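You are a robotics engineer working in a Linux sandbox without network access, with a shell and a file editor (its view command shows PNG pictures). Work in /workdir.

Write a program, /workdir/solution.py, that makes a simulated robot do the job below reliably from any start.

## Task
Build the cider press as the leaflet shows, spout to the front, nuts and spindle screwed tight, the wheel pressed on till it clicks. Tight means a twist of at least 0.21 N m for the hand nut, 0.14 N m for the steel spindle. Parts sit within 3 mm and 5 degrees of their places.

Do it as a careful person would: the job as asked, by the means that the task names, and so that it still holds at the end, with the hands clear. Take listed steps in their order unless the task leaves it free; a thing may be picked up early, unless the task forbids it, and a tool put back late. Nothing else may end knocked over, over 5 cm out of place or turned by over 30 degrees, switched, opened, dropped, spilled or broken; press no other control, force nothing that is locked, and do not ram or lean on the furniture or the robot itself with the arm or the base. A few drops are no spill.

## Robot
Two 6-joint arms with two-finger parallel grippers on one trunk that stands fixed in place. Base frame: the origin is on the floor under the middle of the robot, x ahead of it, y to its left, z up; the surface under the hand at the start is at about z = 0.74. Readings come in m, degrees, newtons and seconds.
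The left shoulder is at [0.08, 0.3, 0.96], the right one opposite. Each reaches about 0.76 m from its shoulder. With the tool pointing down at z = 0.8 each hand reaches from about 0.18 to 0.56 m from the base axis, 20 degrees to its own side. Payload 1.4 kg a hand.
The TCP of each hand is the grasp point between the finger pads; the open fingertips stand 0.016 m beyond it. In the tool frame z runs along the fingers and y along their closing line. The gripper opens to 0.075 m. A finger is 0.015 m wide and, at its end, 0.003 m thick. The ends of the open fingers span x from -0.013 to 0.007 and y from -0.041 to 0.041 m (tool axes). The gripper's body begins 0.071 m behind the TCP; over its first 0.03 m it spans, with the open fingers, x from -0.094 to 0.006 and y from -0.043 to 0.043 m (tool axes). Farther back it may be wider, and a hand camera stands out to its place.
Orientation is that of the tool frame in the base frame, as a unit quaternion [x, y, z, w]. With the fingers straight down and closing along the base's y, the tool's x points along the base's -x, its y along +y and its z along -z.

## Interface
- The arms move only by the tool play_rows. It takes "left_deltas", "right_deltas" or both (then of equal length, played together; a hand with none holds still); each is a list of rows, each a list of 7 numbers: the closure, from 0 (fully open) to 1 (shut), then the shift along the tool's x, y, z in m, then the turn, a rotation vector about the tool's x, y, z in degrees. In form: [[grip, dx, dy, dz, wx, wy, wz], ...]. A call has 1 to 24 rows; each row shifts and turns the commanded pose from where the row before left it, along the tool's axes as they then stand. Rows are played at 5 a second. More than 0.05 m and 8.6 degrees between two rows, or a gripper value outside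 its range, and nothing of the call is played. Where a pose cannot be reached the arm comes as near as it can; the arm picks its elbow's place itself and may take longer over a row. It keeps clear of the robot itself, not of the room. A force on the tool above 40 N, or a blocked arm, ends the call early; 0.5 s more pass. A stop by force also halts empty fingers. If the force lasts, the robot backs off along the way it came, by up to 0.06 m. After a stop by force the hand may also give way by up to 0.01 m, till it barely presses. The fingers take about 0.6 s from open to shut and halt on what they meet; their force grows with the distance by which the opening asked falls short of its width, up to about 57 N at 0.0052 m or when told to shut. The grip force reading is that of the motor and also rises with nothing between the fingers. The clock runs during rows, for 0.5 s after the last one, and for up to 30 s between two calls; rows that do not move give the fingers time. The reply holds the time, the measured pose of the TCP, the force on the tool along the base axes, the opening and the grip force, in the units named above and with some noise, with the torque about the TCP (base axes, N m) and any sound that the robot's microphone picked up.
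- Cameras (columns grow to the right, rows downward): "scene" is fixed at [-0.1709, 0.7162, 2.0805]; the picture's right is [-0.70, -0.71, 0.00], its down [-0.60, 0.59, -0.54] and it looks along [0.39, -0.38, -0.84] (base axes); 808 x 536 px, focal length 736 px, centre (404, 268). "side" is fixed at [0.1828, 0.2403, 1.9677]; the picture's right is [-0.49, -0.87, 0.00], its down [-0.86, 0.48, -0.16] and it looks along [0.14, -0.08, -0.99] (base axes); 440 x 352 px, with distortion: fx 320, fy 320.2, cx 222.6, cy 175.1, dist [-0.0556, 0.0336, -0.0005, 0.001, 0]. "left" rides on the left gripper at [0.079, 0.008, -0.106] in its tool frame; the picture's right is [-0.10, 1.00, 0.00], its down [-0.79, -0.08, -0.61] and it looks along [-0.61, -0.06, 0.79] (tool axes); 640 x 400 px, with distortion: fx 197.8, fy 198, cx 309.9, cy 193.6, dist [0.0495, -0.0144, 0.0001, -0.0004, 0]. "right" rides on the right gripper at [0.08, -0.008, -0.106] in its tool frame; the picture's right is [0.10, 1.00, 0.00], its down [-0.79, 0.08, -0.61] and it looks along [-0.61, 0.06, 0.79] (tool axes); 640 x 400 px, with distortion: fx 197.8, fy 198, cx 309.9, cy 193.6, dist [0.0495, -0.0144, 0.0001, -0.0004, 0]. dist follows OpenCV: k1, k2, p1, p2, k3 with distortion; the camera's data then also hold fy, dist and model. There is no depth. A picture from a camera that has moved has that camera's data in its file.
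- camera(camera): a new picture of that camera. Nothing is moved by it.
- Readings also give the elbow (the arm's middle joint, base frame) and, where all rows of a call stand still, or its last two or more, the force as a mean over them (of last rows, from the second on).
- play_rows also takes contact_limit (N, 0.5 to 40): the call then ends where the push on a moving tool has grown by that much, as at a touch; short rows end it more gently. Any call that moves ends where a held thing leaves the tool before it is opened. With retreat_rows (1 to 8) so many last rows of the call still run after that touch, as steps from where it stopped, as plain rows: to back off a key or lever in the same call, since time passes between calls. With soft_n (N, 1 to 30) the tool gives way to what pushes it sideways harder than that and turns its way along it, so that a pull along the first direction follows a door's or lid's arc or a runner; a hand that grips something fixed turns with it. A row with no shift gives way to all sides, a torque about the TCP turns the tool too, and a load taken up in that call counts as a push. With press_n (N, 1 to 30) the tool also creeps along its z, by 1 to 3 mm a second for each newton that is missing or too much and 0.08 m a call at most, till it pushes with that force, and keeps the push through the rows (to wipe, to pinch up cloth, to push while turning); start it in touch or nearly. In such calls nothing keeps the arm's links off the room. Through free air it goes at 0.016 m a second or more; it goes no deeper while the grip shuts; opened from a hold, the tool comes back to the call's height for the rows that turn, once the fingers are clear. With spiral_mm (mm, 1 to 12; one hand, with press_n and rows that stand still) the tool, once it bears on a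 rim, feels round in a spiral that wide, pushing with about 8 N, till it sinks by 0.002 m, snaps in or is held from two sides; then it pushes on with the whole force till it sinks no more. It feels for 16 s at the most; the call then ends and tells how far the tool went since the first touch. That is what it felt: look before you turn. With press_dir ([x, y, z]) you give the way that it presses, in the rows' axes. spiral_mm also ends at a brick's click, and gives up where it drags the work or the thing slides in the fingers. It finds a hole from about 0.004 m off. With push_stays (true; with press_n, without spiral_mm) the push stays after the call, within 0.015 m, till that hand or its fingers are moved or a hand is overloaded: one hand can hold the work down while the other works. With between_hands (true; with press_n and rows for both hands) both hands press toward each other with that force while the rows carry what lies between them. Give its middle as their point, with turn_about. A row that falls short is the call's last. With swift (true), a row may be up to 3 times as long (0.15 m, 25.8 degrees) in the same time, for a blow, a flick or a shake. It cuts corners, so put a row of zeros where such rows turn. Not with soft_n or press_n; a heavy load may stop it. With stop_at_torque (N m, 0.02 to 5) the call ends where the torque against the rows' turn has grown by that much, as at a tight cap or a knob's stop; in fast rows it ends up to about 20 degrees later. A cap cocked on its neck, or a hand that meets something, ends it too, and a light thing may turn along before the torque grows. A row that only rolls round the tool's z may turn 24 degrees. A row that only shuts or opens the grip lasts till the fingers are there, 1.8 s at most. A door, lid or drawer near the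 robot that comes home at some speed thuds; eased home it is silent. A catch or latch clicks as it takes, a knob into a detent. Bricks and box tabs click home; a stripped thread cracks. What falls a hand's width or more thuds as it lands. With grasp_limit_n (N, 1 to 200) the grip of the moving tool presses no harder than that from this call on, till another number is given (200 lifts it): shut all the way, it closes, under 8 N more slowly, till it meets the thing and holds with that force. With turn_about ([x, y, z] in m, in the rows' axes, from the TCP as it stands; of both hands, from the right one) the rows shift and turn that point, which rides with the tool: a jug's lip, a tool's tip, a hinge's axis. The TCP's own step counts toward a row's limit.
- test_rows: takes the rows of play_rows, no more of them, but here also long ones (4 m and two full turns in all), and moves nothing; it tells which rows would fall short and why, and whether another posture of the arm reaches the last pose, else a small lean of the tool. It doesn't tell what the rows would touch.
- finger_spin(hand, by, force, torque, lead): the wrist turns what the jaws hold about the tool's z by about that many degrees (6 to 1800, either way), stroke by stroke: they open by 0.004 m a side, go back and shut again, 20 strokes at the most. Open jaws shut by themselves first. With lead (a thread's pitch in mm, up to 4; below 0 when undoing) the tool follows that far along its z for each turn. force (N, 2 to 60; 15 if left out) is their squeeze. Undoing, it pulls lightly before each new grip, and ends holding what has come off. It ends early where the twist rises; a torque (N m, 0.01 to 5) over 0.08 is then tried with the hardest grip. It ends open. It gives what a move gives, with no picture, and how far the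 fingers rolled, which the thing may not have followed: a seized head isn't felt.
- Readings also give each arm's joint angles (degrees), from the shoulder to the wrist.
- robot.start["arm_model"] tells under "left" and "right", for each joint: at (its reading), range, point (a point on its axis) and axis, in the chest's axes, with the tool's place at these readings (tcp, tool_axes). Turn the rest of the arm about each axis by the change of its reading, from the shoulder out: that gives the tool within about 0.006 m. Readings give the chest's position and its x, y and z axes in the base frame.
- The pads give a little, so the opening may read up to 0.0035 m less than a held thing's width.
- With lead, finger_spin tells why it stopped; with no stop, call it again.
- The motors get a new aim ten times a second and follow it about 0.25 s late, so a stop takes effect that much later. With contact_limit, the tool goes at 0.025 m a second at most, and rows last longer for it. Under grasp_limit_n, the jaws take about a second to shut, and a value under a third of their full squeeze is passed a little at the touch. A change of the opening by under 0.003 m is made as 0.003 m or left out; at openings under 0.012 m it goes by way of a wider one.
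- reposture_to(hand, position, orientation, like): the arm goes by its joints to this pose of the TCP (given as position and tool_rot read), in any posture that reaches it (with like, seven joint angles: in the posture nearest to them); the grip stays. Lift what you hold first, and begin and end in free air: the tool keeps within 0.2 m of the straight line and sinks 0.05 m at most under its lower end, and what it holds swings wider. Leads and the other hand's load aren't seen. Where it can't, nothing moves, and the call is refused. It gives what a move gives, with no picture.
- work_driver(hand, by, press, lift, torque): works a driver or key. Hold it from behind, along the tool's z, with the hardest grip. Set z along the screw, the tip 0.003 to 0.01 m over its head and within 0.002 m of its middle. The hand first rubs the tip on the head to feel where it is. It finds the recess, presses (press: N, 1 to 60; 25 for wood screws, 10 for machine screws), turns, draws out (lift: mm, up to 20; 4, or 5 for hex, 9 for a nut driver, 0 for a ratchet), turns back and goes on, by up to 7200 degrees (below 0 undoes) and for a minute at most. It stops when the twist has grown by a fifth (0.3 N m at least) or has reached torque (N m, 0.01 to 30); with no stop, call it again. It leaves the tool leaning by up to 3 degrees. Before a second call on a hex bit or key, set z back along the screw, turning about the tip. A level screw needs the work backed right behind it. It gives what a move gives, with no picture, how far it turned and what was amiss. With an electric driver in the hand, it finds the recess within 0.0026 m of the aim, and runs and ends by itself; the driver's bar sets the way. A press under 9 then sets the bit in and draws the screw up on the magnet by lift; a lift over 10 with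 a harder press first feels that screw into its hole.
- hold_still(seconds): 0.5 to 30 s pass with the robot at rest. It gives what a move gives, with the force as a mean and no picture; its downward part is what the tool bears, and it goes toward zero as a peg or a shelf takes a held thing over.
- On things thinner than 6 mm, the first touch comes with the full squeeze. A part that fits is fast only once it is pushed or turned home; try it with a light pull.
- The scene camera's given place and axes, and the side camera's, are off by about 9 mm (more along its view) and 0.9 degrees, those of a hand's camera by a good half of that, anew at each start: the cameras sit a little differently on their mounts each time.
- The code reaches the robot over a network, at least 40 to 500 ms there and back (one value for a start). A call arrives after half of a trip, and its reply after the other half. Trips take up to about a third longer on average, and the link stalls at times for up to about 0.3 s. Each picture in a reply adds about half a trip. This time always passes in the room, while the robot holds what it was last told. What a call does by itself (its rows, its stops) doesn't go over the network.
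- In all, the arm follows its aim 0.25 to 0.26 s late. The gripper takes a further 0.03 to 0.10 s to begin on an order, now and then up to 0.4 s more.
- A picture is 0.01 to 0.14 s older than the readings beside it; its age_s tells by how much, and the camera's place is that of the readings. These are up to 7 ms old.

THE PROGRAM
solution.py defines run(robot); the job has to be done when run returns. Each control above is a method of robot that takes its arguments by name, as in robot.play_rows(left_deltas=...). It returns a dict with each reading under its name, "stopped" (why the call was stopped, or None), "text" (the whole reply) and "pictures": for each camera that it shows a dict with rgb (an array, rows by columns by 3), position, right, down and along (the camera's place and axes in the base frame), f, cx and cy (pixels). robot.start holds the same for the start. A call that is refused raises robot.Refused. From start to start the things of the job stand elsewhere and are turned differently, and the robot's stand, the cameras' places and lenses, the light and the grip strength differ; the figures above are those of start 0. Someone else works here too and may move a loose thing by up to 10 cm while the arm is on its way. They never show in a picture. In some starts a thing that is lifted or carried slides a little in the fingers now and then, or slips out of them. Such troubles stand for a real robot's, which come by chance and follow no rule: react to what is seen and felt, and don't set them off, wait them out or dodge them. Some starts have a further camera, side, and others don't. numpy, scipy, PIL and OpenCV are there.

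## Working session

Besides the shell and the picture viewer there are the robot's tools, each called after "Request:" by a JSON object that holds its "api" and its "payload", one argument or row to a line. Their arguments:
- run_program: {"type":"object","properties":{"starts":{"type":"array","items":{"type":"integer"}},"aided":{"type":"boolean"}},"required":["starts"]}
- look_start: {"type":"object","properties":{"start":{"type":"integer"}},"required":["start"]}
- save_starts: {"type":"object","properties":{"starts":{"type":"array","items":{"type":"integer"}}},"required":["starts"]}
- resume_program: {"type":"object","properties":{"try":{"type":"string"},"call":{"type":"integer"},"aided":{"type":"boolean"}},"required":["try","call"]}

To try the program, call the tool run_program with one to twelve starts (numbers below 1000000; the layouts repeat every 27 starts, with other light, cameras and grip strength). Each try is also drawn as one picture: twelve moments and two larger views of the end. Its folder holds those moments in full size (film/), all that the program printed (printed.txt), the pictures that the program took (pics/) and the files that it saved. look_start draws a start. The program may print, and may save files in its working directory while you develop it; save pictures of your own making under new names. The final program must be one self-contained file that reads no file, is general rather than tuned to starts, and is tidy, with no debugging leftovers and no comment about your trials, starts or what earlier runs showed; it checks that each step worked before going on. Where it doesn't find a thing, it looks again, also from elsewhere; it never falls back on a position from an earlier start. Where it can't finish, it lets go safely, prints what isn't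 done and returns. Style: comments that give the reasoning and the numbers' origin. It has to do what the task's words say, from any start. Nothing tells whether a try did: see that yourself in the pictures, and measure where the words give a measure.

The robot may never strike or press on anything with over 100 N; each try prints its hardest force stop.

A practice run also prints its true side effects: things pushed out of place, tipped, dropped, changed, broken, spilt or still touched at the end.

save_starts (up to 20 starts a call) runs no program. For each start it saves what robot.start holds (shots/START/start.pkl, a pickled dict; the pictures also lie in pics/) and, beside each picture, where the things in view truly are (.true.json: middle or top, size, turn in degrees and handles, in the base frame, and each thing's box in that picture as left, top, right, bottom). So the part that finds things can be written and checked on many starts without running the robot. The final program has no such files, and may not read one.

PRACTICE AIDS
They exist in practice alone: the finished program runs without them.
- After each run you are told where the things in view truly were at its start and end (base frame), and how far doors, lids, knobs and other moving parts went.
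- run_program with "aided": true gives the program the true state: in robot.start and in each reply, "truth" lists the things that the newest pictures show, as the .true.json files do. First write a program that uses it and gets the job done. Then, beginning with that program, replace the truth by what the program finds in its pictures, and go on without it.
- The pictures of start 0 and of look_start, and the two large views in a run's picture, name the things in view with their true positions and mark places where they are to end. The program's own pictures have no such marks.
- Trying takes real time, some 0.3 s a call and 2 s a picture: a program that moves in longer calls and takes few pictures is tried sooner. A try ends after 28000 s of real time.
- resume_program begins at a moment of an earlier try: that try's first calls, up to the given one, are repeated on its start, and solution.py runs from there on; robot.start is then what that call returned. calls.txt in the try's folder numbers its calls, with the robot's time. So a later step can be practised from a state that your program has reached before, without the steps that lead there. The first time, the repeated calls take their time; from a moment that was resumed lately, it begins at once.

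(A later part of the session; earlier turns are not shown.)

```bash
cd /workdir/dev; ls; wc -l src/*.py; cat src/87_fetching.py
```

```text
__pycache__
ba.py
ba0.pkl
ba1.pkl
ba2.pkl
ba3.pkl
build.py
cal0.pkl
cl.py
devrun.py
e1.py
e2.py
e3.py
e4.py
e5.py
ed.py
embed.py
errm.py
exp.py
final.py
fit2.py
fl.py
fl2.py
full.py
fv.py
heap.py
ideal.py
k0.py
layouts.py
lib0.py
mont.py
play.py
sh.py
shapes0.py
sol.py
sol0.py
sol1.py
src
src_040
src_043
src_048
src_051
src_old10
src_old6
src_old7
src_old8
src_old9
t1.py
t10.py
t11.py
t12.py
t13.py
t14.py
t15.py
t16.py
t17.py
t18.py
t2.py
t20.py
t21.py
t22.py
t23.py
t24.py
t25.py
t26.py
t27.py
t28.py
t29.py
t3.py
t30.py
t31.py
t32.py
t33.py
t34.py
t35.py
t36.py
t37.py
t38.py
t39.py
t4.py
t40.py
t41.py
t42.py
t43.py
t44.py
t45.py
t46.py
t47.py
t48.py
t49.py
t5.py
t50.py
t51.py
t52.py
t53.py
t54.py
t55.py
t56.py
t57.py
t58.py
t6.py
t60.py
t61.py
t62.py
t63.py
t64.py
t65.py
t66.py
t67.py
t7.py
t8.py
t9.py
     7 src/00_head.py
   263 src/10_geometry.py
   114 src/20_robot.py
   119 src/30_parts.py
   273 src/40_vision.py
   282 src/50_arm.py
   286 src/60_world.py
   218 src/65_search.py
   124 src/70_routes.py
    72 src/75_holds.py
   240 src/80_survey.py
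   346 src/85_handling.py
   238 src/87_fetching.py
    79 src/88_screwing.py
   196 src/90_building.py
  2857 total
# --------------------------------------------------------------------------------------
# Getting a part into a hand with a hold that suits its seat: at once, after setting it down
# elsewhere, from the other hand, or after drawing it within reach.
# --------------------------------------------------------------------------------------

# What a second grip counts for, on top of the costs of its postures.
DETOUR = 3.0
# Where a fingertip sinks in behind the wall of a ring, or behind the wheel's rim between two spokes, in mm.
HOOKS = {RING: apply(turn_z(np.arange(0, 360, 5)), [(40, 0, 18)]), HOOP: apply(turn_z(np.arange(0, 360, 5)), [(40, 0, 15.5)]),
         WHEEL: apply(turn_z(np.arange(30, 360, 60)), [(26, 0, 6)])}


class Fetcher(Handler):
    def has_room(self, thing, pose, gap):
        """Whether a thing can lie at this pose: on the table, and this far from all else."""
        points = apply(pose, thing.kind.shape.cloud)
        return ((points[:, :2] @ self.table[:, :2].T + self.table[:, 2]).max() < 0.01
                and gaps_to(points, self.world.scene([thing]), gap).min() > gap)

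    def stopovers(self, thing, takes, gives):
        """Seats in which a thing can wait: free slots of the ring for a stave, then places on the table with room."""
        if thing.kind is STAVE:
            yield from (seat for seat in self.seats if seat.kind is STAVE and not any(map(seat.has, self.world.all_of(STAVE)))
                        and seat is not self.next_seat())
        spots = self.rng.uniform((0.25, -0.6, TABLE_Z), (0.6, 0.75, TABLE_Z), (1500, 3))
        # Both arms that are to work there should find it at a handy distance, about 0.36 m.
        far = sum(np.min([np.abs(size((spots - shoulder(site.arm.hand)[:3, 3])[:, :2]) - 0.36) for site in sites], 0) ** 2
                  for sites in (takes, gives))
        poses = moved(turn_z(self.rng.uniform(0, 360, len(spots))) @ thing.kind.rests[0], spots)
        order = np.argsort(far + self.rng.uniform(0, 0.01, len(spots)))
        for pose in itertools.islice((pose for pose in poses[order] if self.has_room(thing, pose, 0.02)), 30):
            yield Seat(thing.kind, self.base, scaled(inverse(self.base.pose) @ pose, 1 / MM), entry=12)

    def by_stopover(self, thing, takes, gives):
        """The best way to set a thing down for another hold: its cost, and what does it."""
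        kind, scene, ways = thing.kind, self.world.scene([thing]), [(np.inf, None, None, None)]
        for stop in self.stopovers(thing, takes, gives):
            leaves = [Site(take.arm, kind, stop.pose(), kind.rise, scene, np.isfinite(take.cost)) for take in takes]
            if any(np.isfinite(leave.cost.min()) for leave in leaves):
                onward = min((Site(give.arm, kind, stop.pose(), kind.rise, scene, np.isfinite(give.cost)).cost + give.cost).min()
                             for give in gives)
                ways += [((take.cost + leave.cost).min() + onward, take, leave, stop) for take, leave in zip(takes, leaves)]
        cost, take, leave, stop = min(ways, key=lambda way: way[0])

        def do():
            self.take(thing, take, (take.cost + leave.cost).argmin())
            self.set_down(thing, stop)

        return cost + DETOUR, do

    def set_down(self, thing, seat):
        arm = thing.holder
        self.carry_to(thing, seat)
        if seat in self.seats:
            self.insert(thing, seat)
            self.let_go(thing, seat)
            thing.seated = False
            return
        self.look_at_held(thing)
        arm.follow(arm.line(seat.pose(-0.002) @ inverse(thing.pose)), 0.12, free=False)
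        off = (thing.place() - seat.pose())[:3, 3]
        if off[2] > 0.006:
            raise Trouble(f"the {thing.kind.name} did not come down to the table")
        self.world.put(thing, moved(seat.pose(), off * [1, 1, 0]), SET_DOWN if lean_of(seat.pose()) < 5 else ROLLING)
        self.back_off(arm)
        self.look(arm)

    def offers(self, thing, take, give):
        """Promising ways to hold a thing out to the other hand: a rough cost, the hold, and the posture."""
        (grips, holds), giver, count = holds_of(thing.kind), take.arm, 60
        seconds = self.rng.permutation(np.argsort(give.cost)[:min(np.isfinite(give.cost).sum(), 150)])[:60]
        wanted = (thing.kind.alike[self.rng.integers(thing.kind.turns, size=(2, len(seconds)))] @ holds[seconds]).reshape(-1, 4, 4)
        body, scene = (-0.02, 0, -0.08, 1), self.world.scene([thing])
        for grip, _ in itertools.product(thing.kind.grips, range(5)):
            first = np.where(grips == grip, take.cost + self.rng.uniform(0, 3, len(holds)), np.inf).argmin()
            if grips[first] is grip and np.isfinite(take.cost[first]):
                tools = leaning(self.rng.uniform((0.3, -0.1, 0.98), (0.44, 0.1, 1.12), (count, 3)),
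                                -SIDE[giver.hand] * self.rng.uniform(10, 100, count), self.rng.uniform(30, 110, count),
                                self.rng.uniform(-110, 110, count))
                joints, carried = giver.joints_to(tools), (thing.kind.shape, inverse(holds[first]))
                # The hands' bodies need room, and the part's weight should not swing it between the pads.
                crowded = 12 * np.exp(-(size(wanted @ body - holds[first] @ body) / 0.1) ** 2)
                others = strain(joints_for(give.arm.hand, (tools @ carried[1])[:, None] @ wanted))
                lever = np.cross(apply(carried[1], thing.kind.shape.middle), tools[:, 2, :3])[:, 1]
                own = take.cost[first] + strain(joints) + 150 * thing.kind.mass * np.abs(lever)
                rough = own + (others + crowded + np.tile(give.cost[seconds], 2)).min(1)
                k = rough.argmin()
                if np.isfinite(rough[k]) and clearance(giver, joints[[k]], grip.width, scene, 0.02, carried)[0] > 1:
                    yield rough[k], own[k], take, first, joints[k], give

    def by_hand(self, thing, takes, gives):
        """The best way to pass a thing from one hand to the other: its cost, and what does it."""
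        kind, (grips, holds), best = thing.kind, holds_of(thing.kind), (np.inf,)
        offers = [offer for take in takes for give in gives if take.arm is not give.arm
                  for offer in self.offers(thing, take, give)]
        for _, own, take, first, joints, give in sorted(offers, key=lambda offer: offer[0])[:40]:
            pose = take.arm.tool(joints) @ inverse(holds[first])
            if own + give.cost.min() < best[0]:
                cost = own + self.meeting(thing, pose, take.arm, joints, grips[first], give)[0]
                best = min(best, (cost, take, first, pose, give), key=lambda way: way[0])

        def do():
            _, take, first, pose, give = best
            giver = take.arm
            self.take(thing, take, first)
            turn = kind.alike[size(to_step(thing.pose @ kind.alike @ holds[first])[:, 3:]).argmin()]
            self.park(give.arm)
            self.go(giver, giver.joints_to(pose @ inverse(thing.pose @ turn)))
            self.look_at_held(thing)
            cost, retake, second = self.meeting(thing, thing.place(), giver, giver.joints, giver.grip, give)
            if not np.isfinite(cost):
                raise Trouble(f"the other hand cannot get at the {kind.name}")
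            self.take(thing, retake, second)

        return best[0] + DETOUR, do

    def meeting(self, thing, pose, giver, joints, grip, give):
        """Cost, site and hold for taking a thing out of a hand, which has to open and draw back afterwards."""
        scene = self.world.scene([thing]) + giver.outline(joints, grip.width) + giver.outline(joints, grip.opening)[:1] \
            + giver.outline(giver.joints_to(giver.tool(joints) @ shift(z=-STANDOFF)), grip.opening)
        retake = Site(give.arm, thing.kind, pose, 0, scene, np.isfinite(give.cost))
        costs = retake.cost + give.cost
        return costs.min(), retake, costs.argmin()

    def draw_near(self, thing):
        """Draw a ring or wheel that is out of reach toward a shoulder, with the shut fingers laid over its near wall."""
        arm = min(self.arms, key=lambda arm: size(thing.middle() - shoulder(arm.hand)[:3, 3]))
        scene, heading, count = self.world.scene([thing]), heading_to(arm.hand, thing.middle()), 600
        pulls = [-length * turn_z(heading + aside)[:3, 0] for length in (0.11, 0.08, 0.05) for aside in (0, -15, 15, -30, 30)]
        pull = next((pull for pull in pulls if all(self.has_room(thing, moved(thing.pose, part * pull), 0.008)
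                                                  for part in (0.5, 0.75, 1))), None)
        if pull is None or thing.kind not in HOOKS or lean_of(thing.pose) > 5:
            raise NoWay(f"the {thing.kind.name} is out of reach")
        tip = max(apply(thing.pose, HOOKS[thing.kind][:, 0] * MM), key=lambda tip: tip @ pull)
        tilts = self.rng.uniform(40, 68, count)
        tools = leaning(tip, heading + self.rng.uniform(-15, 15, count), tilts, self.rng.uniform(-110, 110, count)) \
            @ shift(z=-FINGER[0, 0] * MM)
        costs = 0.1 * tilts
        for by in (-0.004 * UP, 0.025 * UP, pull - 0.004 * UP):
            joints = arm.joints_to(moved(tools, by))
            costs = costs + strain(joints) + np.where(clearance(arm, joints, 0, scene) > 0.8, 0, np.inf)
        if not np.isfinite(costs.min()):
            raise NoWay(f"the {thing.kind.name} is out of reach")
        hook = inverse(thing.pose) @ tools[costs.argmin()]
        self.report("hook tilt %.0f cost %.1f" % (tilts[costs.argmin()], costs.min()), None, None, arm)
        self.park(self.world.other(arm))
        self.go(arm, arm.joints_to(moved(thing.pose @ hook, 0.025 * UP)), 0)
        self.look(arm)
        arm.follow(arm.line(thing.pose @ hook), 0.15, free=False)
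        start, tool = thing.pose, arm.tool()
        arm.follow([arm.joints], free=False, press=3)
        arm.follow(arm.line(moved(tool, pull), tool), 0.2, free=False, press=3)
        drawn = (arm.tool() - tool)[:3, 3] * [1, 1, 0]
        arm.follow(arm.line(moved(arm.tool(), 0.04 * UP)), 0.3, free=False)
        self.world.put(thing, moved(start, drawn), (0.012, 0.012, 0.0001, 0.05, 0.05, 12))
        self.look(arm)

    def put_aside(self, thing):
        """Set a held thing down wherever it can be."""
        take, kind, scene = InHand(thing), thing.kind, self.world.scene([thing])
        for stop in self.stopovers(thing, [take], [take]):
            if np.isfinite(Site(take.arm, kind, stop.pose(), kind.rise, scene, np.isfinite(take.cost)).cost.min()):
                return self.set_down(thing, stop)
        raise NoWay(f"there is no place to set the {kind.name} down")

    def lay_down(self, thing):
        """The last resort: lower a held thing onto whatever is under it, and let go there."""
        arm = thing.holder
        for _ in range(40):
            before = arm.tool()
            arm.follow(arm.line(moved(before, -0.012 * UP)), 0.2, free=False)
            if (before - arm.tool())[2, 3] < 0.004:
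                break
        self.world.put(thing, thing.place(), ROLLING)
        self.back_off(arm)

    def site_of(self, thing, seat, arm, chosen=None):
        """Where an arm takes a thing.  One that is in its seat already is only just lifted."""
        if thing.holder is arm:
            return InHand(thing)
        rise = 0.002 if seat.has(thing) else thing.kind.rise
        return Site(arm, thing.kind, thing.pose, rise, self.world.scene([thing]), chosen)

    def missed_later(self, things, seat):
        """For each of some like things, what it costs to fill the other seats of their kind without it."""
        later = [other for other in self.seats if other.kind is seat.kind and other is not seat and not other.done]
        if len(things) == 1 or not later:
            return dict.fromkeys(things, 0)
        takes, table = np.array([[self.site_of(thing, seat, arm).cost for arm in self.arms] for thing in things]), []
        for k, other in enumerate(later):
            scene = self.world.scene() + [(seat.kind.shape, before.pose()) for before in [seat] + later[:k]]
            # The later a seat comes, the fewer things will still stand in each other's way.
            table.append(self.costs_to(other, takes, scene) * 0.85 ** (k + 1))
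        tables = [np.delete(table, k, 1) for k in range(len(things))]
        return {thing: rest[linear_sum_assignment(rest)].sum() for thing, rest in zip(things, tables)}

    def costs_to(self, seat, takes, scene):
        """The cost of bringing each of some things to a seat, given that of taking it for each arm and hold."""
        gives = np.array([seat.site(arm, scene).cost for arm in self.arms])
        return np.minimum((takes + gives).min((1, 2)), min(gives.min(), 100) + 3 * DETOUR)

    def fetch(self, things, seat):
        """Take one of these like things with a hold that suits the seat.  Returns it."""
        kind, later = things[0].kind, self.missed_later(things, seat)
        for _ in range(5):
            arms = [things[0].holder] if things[0].holder else self.arms
            gives = [seat.site(arm, self.world.scene(things[:len(things) == 1])) for arm in self.arms]
            gives, ways = [give for give in gives if np.isfinite(give.cost.min())], [(np.inf, np.inf, None, None)]
            if not gives:
                raise NoWay(f"the place of the {kind.name} is out of reach")
            for thing, give in itertools.product(things, [give for give in gives if give.arm in arms]):
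                take = self.site_of(thing, seat, give.arm, np.isfinite(give.cost))
                # After a mishap another hold may do better, and one that has just failed is given up.
                costs = take.cost + give.cost + self.rng.uniform(0, min(seat.failures, 3), len(take.cost))
                costs += np.inf if thing.holder is not None and seat.regrip else 0
                ways.append((costs.min() + later[thing], costs.min(), thing,
                             functools.partial(self.take, thing, take, costs.argmin())))
            _, cost, thing, do = min(ways, key=lambda way: way[0])
            self.report("direct %s %.1f" % (kind.name, cost), None, None, self.arms[0])
            if cost > AWKWARD and not (seat.has(things[0]) and np.isfinite(cost)):
                sites = {thing: [self.site_of(thing, seat, arm) for arm in arms] for thing in things}
                handy = min(things, key=lambda thing: min(site.cost.min() for site in sites[thing]) + later[thing])
                takes = [site for site in sites[handy] if np.isfinite(site.cost.min())]
                detours = (self.by_hand, self.by_stopover) if kind in (STAVE, BEAM) else (self.by_stopover, self.by_hand)
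                for detour in detours if takes else ():
                    other = detour(handy, takes, gives)
                    self.report("%s %.1f" % (detour.__name__, other[0]), None, None, self.arms[0])
                    if other[0] < cost:
                        (cost, do), thing = other, handy
                    if cost < 2 * AWKWARD:
                        break
                if np.isinf(cost):
                    thing, do = handy, functools.partial(self.put_aside if handy.holder else self.draw_near, handy)
            seat.thing, seat.regrip, things = thing, False, [thing]
            do()
            if thing.holder is not None:
                return thing
        raise NoWay(f"no hold was found for the {kind.name}")
```

```bash
cd /workdir/dev; cat src/75_holds.py; cat src/90_building.py
```

```text
# --------------------------------------------------------------------------------------
# Choosing how to hold a part.  Upright the tool reaches only 0.49 m, so it has to lean, and it
# can lean only about the closing line.  A hold must suit both ends of the part's way.
# --------------------------------------------------------------------------------------

# A hand comes in along its fingers from this far.
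STANDOFF = 0.04
# A part is carried to this far above where it meets its seat.
ABOVE = 0.012
# Above this cost a way is cramped enough to be worth setting the part down for another hold.
AWKWARD = 7.0


@functools.cache
def holds_of(kind):
    """Every way to hold a kind of part: the grip of each, and the tool's pose in the part's frame."""
    turns = (turn_y(np.arange(0, 360, 3))[:, None] @ turn_z(np.array([0, 180]))).reshape(-1, 4, 4)
    return np.repeat(kind.grips, len(turns)), np.concatenate([grip.pose @ turns @ shift(z=-grip.depth) for grip in kind.grips])


def lean_cost(tools):
    """The more a tool leans, the longer is the lever of a downward push on its soft wrist."""
    return 0.3 * (lean_of(tools @ turn_x(180)) / 45) ** 2


def effort(arm, kind, tools, grips, pose, rise, scene, enough=0.15):
    """Cost of each tool pose at a part that has this pose: coming in, backing off, shutting, and lifting by `rise`."""
    cost = lean_cost(tools) + [grip.cost / 2 for grip in grips]
    hardest, least = np.zeros(len(tools)), np.full(len(tools), np.inf)
    for back, up, shut in ((0, 0, False), (0, 0, True), (STANDOFF, 0, False), (0, rise, True),
                           (STANDOFF / 2, 0, False), (0, rise / 2, True)):
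        left = np.flatnonzero(np.isfinite(hardest) & (least > enough))
        if not len(left):
            break
        joints = arm.joints_to(moved(tools[left] @ shift(z=-back), up * UP))
        # Beyond a droop of about 0.06 m, friction no longer helps enough to keep the robot from taking itself for blocked.
        burden = droop(arm.hand, joints, kind.mass * shut, apply(pose, kind.shape.middle)) / 0.055
        hardest[left] = np.maximum(hardest[left], strain(joints) + burden ** 6)
        for grip in set(grips[left]):
            own = np.isfinite(hardest[left]) & (grips[left] == grip)
            if own.any():
                room = clearance(arm, joints[own], grip.width if shut else grip.opening,
                                 scene + [(kind.shape, pose)] * (not shut))
                least[left[own]] = np.minimum(least[left[own]], room)
    cramped = 2 * np.maximum(1.6 - least, 0) ** 2 + 12 * np.maximum(0.6 - least, 0)
    return np.where(least > enough, cost + hardest + cramped, np.inf)


class Site:
    """A pose at which an arm takes or leaves a part, with the cost and the part's best turn for each hold."""

    def __init__(self, arm, kind, pose, rise, scene, chosen=None, turns=None):
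        grips, holds = holds_of(kind)
        self.arm, self.pose, self.rise = arm, pose, rise
        tools = (pose @ (kind.alike if turns is None else turns))[:, None] @ holds
        # The calibration shifts the joints by a few degrees at most, so the plain model can sort out the rest.
        plain = joints_for(arm.hand, tools)
        worth = ((plain > LOW - 2) & (plain < HIGH + 2)).all(-1) & (plain[..., 2] > STRAIGHT + 0.1)
        turn, hold = np.nonzero(worth if chosen is None else worth & chosen)
        self.costs = np.full(worth.shape, np.inf)
        self.costs[turn, hold] = effort(arm, kind, tools[turn, hold], grips[hold], pose, rise, scene)
        self.cost, self.turn = self.costs.min(0), self.costs.argmin(0)


class InHand:
    """Stands in for the site at which to take a part that is held already."""

    def __init__(self, thing):
        self.arm, kind = thing.holder, thing.kind
        steps = to_step((thing.pose @ kind.alike[:, None] @ holds_of(kind)[1]).reshape(-1, 4, 4))
        off = (size(steps[:, :3]) + 0.002 * size(steps[:, 3:])).reshape(kind.turns, -1).min(0)
        self.cost = np.where(off == off.min(), 0, np.inf)
# --------------------------------------------------------------------------------------
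# The job, step by step as on the leaflet.
# --------------------------------------------------------------------------------------

# A part with this much play or more is set onto the axis of the press by sight.
ROOMY = 0.0009
# How many mishaps one part may have before the job is given up.
PATIENCE = 10


class Builder(Screwer):
    def plan(self):
        """The seats in the leaflet's order.  Heights follow from the parts' sizes, the lead-ins from their edges."""
        base = self.base
        pan, ring, hoop, beam, spindle = (self.world.all_of(kind)[0] for kind in (PAN, RING, HOOP, BEAM, SPINDLE))
        # The hoop takes the top 12 mm of the staves.
        hoop_z = SLOT_FLOOR + STAVE_TOP - 12
        # The pan's spout goes between two pins 16 mm high, then its bowl between four studs 9 mm high.
        return [Seat(PAN, base, shift(z=PLATE_TOP), entry=16, lip=9, free=2, play=2),
                Seat(RING, pan, shift(z=PAN_FLOOR), entry=8, free=2.5, play=0.9),
                *(Seat(STAVE, ring, turn_z(45 * k) @ shift(60.4, 0, SLOT_FLOOR) @ turn_z(90), entry=16, free=8, sway=2)
                  for k in range(8)),
                Seat(HOOP, ring, shift(z=hoop_z), entry=12, free=3, play=3),
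                Seat(RAM, hoop, shift(z=BOSS_TOP - PAN_FLOOR - hoop_z), entry=101, free=3, play=3),
                Seat(BEAM, base, shift(z=SHOULDER_Z) @ turn_z(90), entry=ROD_TOP - SHOULDER_Z, free=3),
                # A nut slides 10.5 mm down its rod before it bites, the spindle 25.5 mm down its hole.
                *(Seat(NUT, base, shift(0, y, ROD_TOP - 10.5), entry=11.2, spins=True,
                       thread=Thread(1.25, SHOULDER_Z + BEAM_TOP, 0.21)) for y in (-ROD_Y, ROD_Y)),
                Seat(SPINDLE, beam, shift(z=BEAM_TOP - 25.5), entry=25.5, free=5, spins=True,
                     thread=Thread(1.75, PLATE_TOP + BOSS_TOP + RAM_TOP + 1, 0.14)),
                Seat(WHEEL, spindle, shift(z=66.7), entry=11.6, free=3, spins=True)]

    def order_staves(self):
        """Sort the staves' seats so that none bars the way to a later one.

        The order is found from its end: last comes the seat that is easiest with all the others filled.
        """
        seats = [seat for seat in self.seats if seat.kind is STAVE]
        first = self.seats.index(seats[0])
        takes = np.array([[self.site_of(stave, seats[0], arm).cost for arm in self.arms] for stave in self.world.all_of(STAVE)])
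        while seats:
            last = min(seats, key=lambda seat: self.costs_to(
                seat, takes, self.world.scene() + [(STAVE.shape, other.pose()) for other in seats if other is not seat]).mean())
            seats.remove(last)
            self.seats[first + len(seats)] = last
        self.report(" ".join("%d" % (round(yaw_of(seat.relative) / 45 - 2) % 8) for seat in self.seats if seat.kind is STAVE), None, None, self.arms[0])

    def drift(self, thing):
        """How far a part is off the axis of the press.  The pan shares its own with the ring that sits in it."""
        parts = [thing, *self.world.all_of(RING)] if thing.kind is PAN else [thing]
        return np.mean([self.off_axis(part.pose) for part in parts], 0)

    def drag_pan(self, pan):
        """Drag the pan, with all that stands in it, onto the axis: by its spout, with a pull that grows till it slides."""
        (grips, holds), scene = holds_of(SPOUT), self.world.scene([pan]) + [(BOWL.shape, pan.pose)]
        site = min((Site(arm, SPOUT, pan.pose, 0, scene) for arm in self.arms), key=lambda site: site.cost.min())
        if not np.isfinite(site.cost.min()):
            raise NoWay("no hand gets at the spout")
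        arm, hold = site.arm, site.cost.argmin()
        self.reach_for(pan, arm, grips[hold], holds[hold])
        self.shut_on(pan, arm)
        self.report("drag %s tilt %.0f cost %.1f" % (arm.hand, lean_of(arm.tool() @ turn_x(180)), site.cost.min()), None, None, arm)
        way, seen_at, middle = -self.drift(pan), arm.tool(), (inverse(arm.tool()) @ pan.pose)[:3, 3]
        goal = arm.joints_to(moved(arm.tool(), way))
        turns = np.sign(goal - arm.joints)
        # The pull is aimed through the pan's middle.  Once that slides, it goes about 5 mm for each further newton.
        for pull in np.arange(0, 9, 0.2):
            arm.play([arm.aim(goal, turns, pull, unit(way), middle)] * 2)
            if size((arm.tool() - seen_at)[:3] @ (0, 0, PAD, 1)) > 0.0005:
                self.world.loosen(pan, 2 * CREEP)
                self.look(arm)
                seen_at = arm.tool()
                self.report("pull %.1f %s" % (pull, self.drift(pan) / MM), pan, None, arm)
                if -self.drift(pan) @ unit(way) < 0.0005:
                    break
        arm.push([0])
        self.back_off(arm)

    def true_up(self, kind):
        """See whether a seated part has crept near the 3 mm that are allowed, and if so centre it."""
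        seat = next(seat for seat in self.seats if seat.kind is kind)
        for tries_left in (3, 2, 1, 0):
            self.world.loosen(seat.thing, 2 * CREEP)
            list(itertools.islice(self.views_of(seat.thing.middle(), 0.23, []), 2))
            self.report("drift %s %s" % (kind.name, self.drift(seat.thing) / MM), seat.thing, None, self.arms[0])
            # Pictures tell it to better than a millimetre.
            if size(self.drift(seat.thing)) < 0.0017 or not tries_left:
                break
            try:
                if kind is PAN:
                    self.drag_pan(seat.thing)
                else:
                    self.fetch([seat.thing], seat)
                    self.centre(seat.thing, seat)
                    self.let_go(seat.thing, seat)
            except NoWay:
                if not seat.thing.seated:
                    raise
                break
        if size(self.drift(seat.thing)) > 0.003:
            print(f"The {kind.name} stays {size(self.drift(seat.thing)) / MM:.1f} mm off the axis.")

    def fit(self, seat):
        """Bring a part into its seat, from whatever state an earlier mishap has left it in."""
        if seat.thing is None or not (seat.thing.seated and seat.has(seat.thing)):
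            loose = [each for each in self.world.all_of(seat.kind) if not each.seated]
            begun = [each for each in loose if each.holder or seat.has(each) or size(seat.misfit(each)[:3]) < 0.03]
            thing = self.fetch(begun[:1] or loose, seat)
            if not seat.has(thing):
                thing.holder.sounds = ""
                self.carry_to(thing, seat)
                self.insert(thing, seat)
            if seat.play >= ROOMY:
                self.centre(thing, seat)
            if seat.kind is WHEEL:
                self.press_home(thing, seat)
            self.let_go(thing, seat)
        if seat.thread:
            self.screw(seat.thing, seat.thread, seat.failures)
        # Putting things into the pan shifts it.  It is set right for the hoop, and all again while there is still room.
        if seat is [each for each in self.seats if each.kind is STAVE][-1]:
            self.true_up(PAN)
        for kind in (PAN, HOOP, RAM) if seat.kind is RAM else ():
            self.true_up(kind)
        if seat.kind is RING:
            self.order_staves()
        seat.done = True

    def lose(self, thing):
        """Guess where a thing has landed that has left the fingers: in a place that it was just over, or on the table."""
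        seat, thing.lost = self.next_seat(), True
        for pose, on in [thing.origin] + ([(seat.pose(), seat.on)] if seat else []):
            off = thing.middle() - apply(pose, thing.kind.shape.middle)
            if size(off[:2]) < 0.02 and off[2] < 0.05:
                return self.world.put(thing, pose, ASKEW, on=on)
        self.world.put(thing, moved(thing.kind.rests[0], thing.middle() * [1, 1, 0] + TABLE_Z * UP), ROLLING)
        thing.fallen = True

    def recover(self):
        """Find out what the hands still hold, and get them clear."""
        for arm in self.arms:
            arm.note(arm.robot.hold_still(seconds=1))
            if arm.held is not None and arm.is_empty():
                self.lose(arm.held)
            if not self.is_parked(arm):
                self.get_clear(arm)

    def look_for_strays(self):
        """Find the things that pictures have not shown in their places.  Staves are loose till the hoop is on."""
        hoop, = self.world.all_of(HOOP)
        for thing in self.world.things:
            loose = not thing.seated or (thing.kind is STAVE and not hoop.seated)
            if thing.holder is None and thing is not self.base and (thing.lost or (loose and thing.misses > 1)):
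                self.find(thing)
        for seat in self.seats:
            seat.done = seat.done and seat.thing.seated

    def build(self):
        troubled = False
        while seat := self.next_seat():
            try:
                if troubled:
                    self.recover()
                self.look_for_strays()
                self.fit(seat := self.next_seat())
                troubled = False
            except self.mishaps as trouble:
                print(f"While fitting the {seat.kind.name}: {trouble}.")
                troubled, seat.regrip = True, isinstance(trouble, BadHold)
                seat.failures += 3 if isinstance(trouble, NoWay) else 1
                if seat.failures > PATIENCE:
                    raise

    def leave(self):
        """Put down what is still held, and take the hands away."""
        for arm, attempt in itertools.product(self.arms, range(3)):
                if attempt and (arm.held is not None or not self.is_parked(arm)):
                    self.recover()
                if arm.held is not None:
                    (self.put_aside if attempt < 2 else self.lay_down)(arm.held)
                self.park(arm)


def run(robot):
    builder = Builder(robot)
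    try:
        builder.survey()
        builder.seats = builder.plan()
        builder.build()
        print("The cider press is built.")
    except Exception as trouble:
        # Whatever it was, the hands still have to be emptied and taken away.
        left = [seat.kind.name for seat in builder.seats if not seat.done]
        print(f"Given up: {trouble}.  Not done: {', '.join(left) or 'all of it'}.")
    builder.leave()
```

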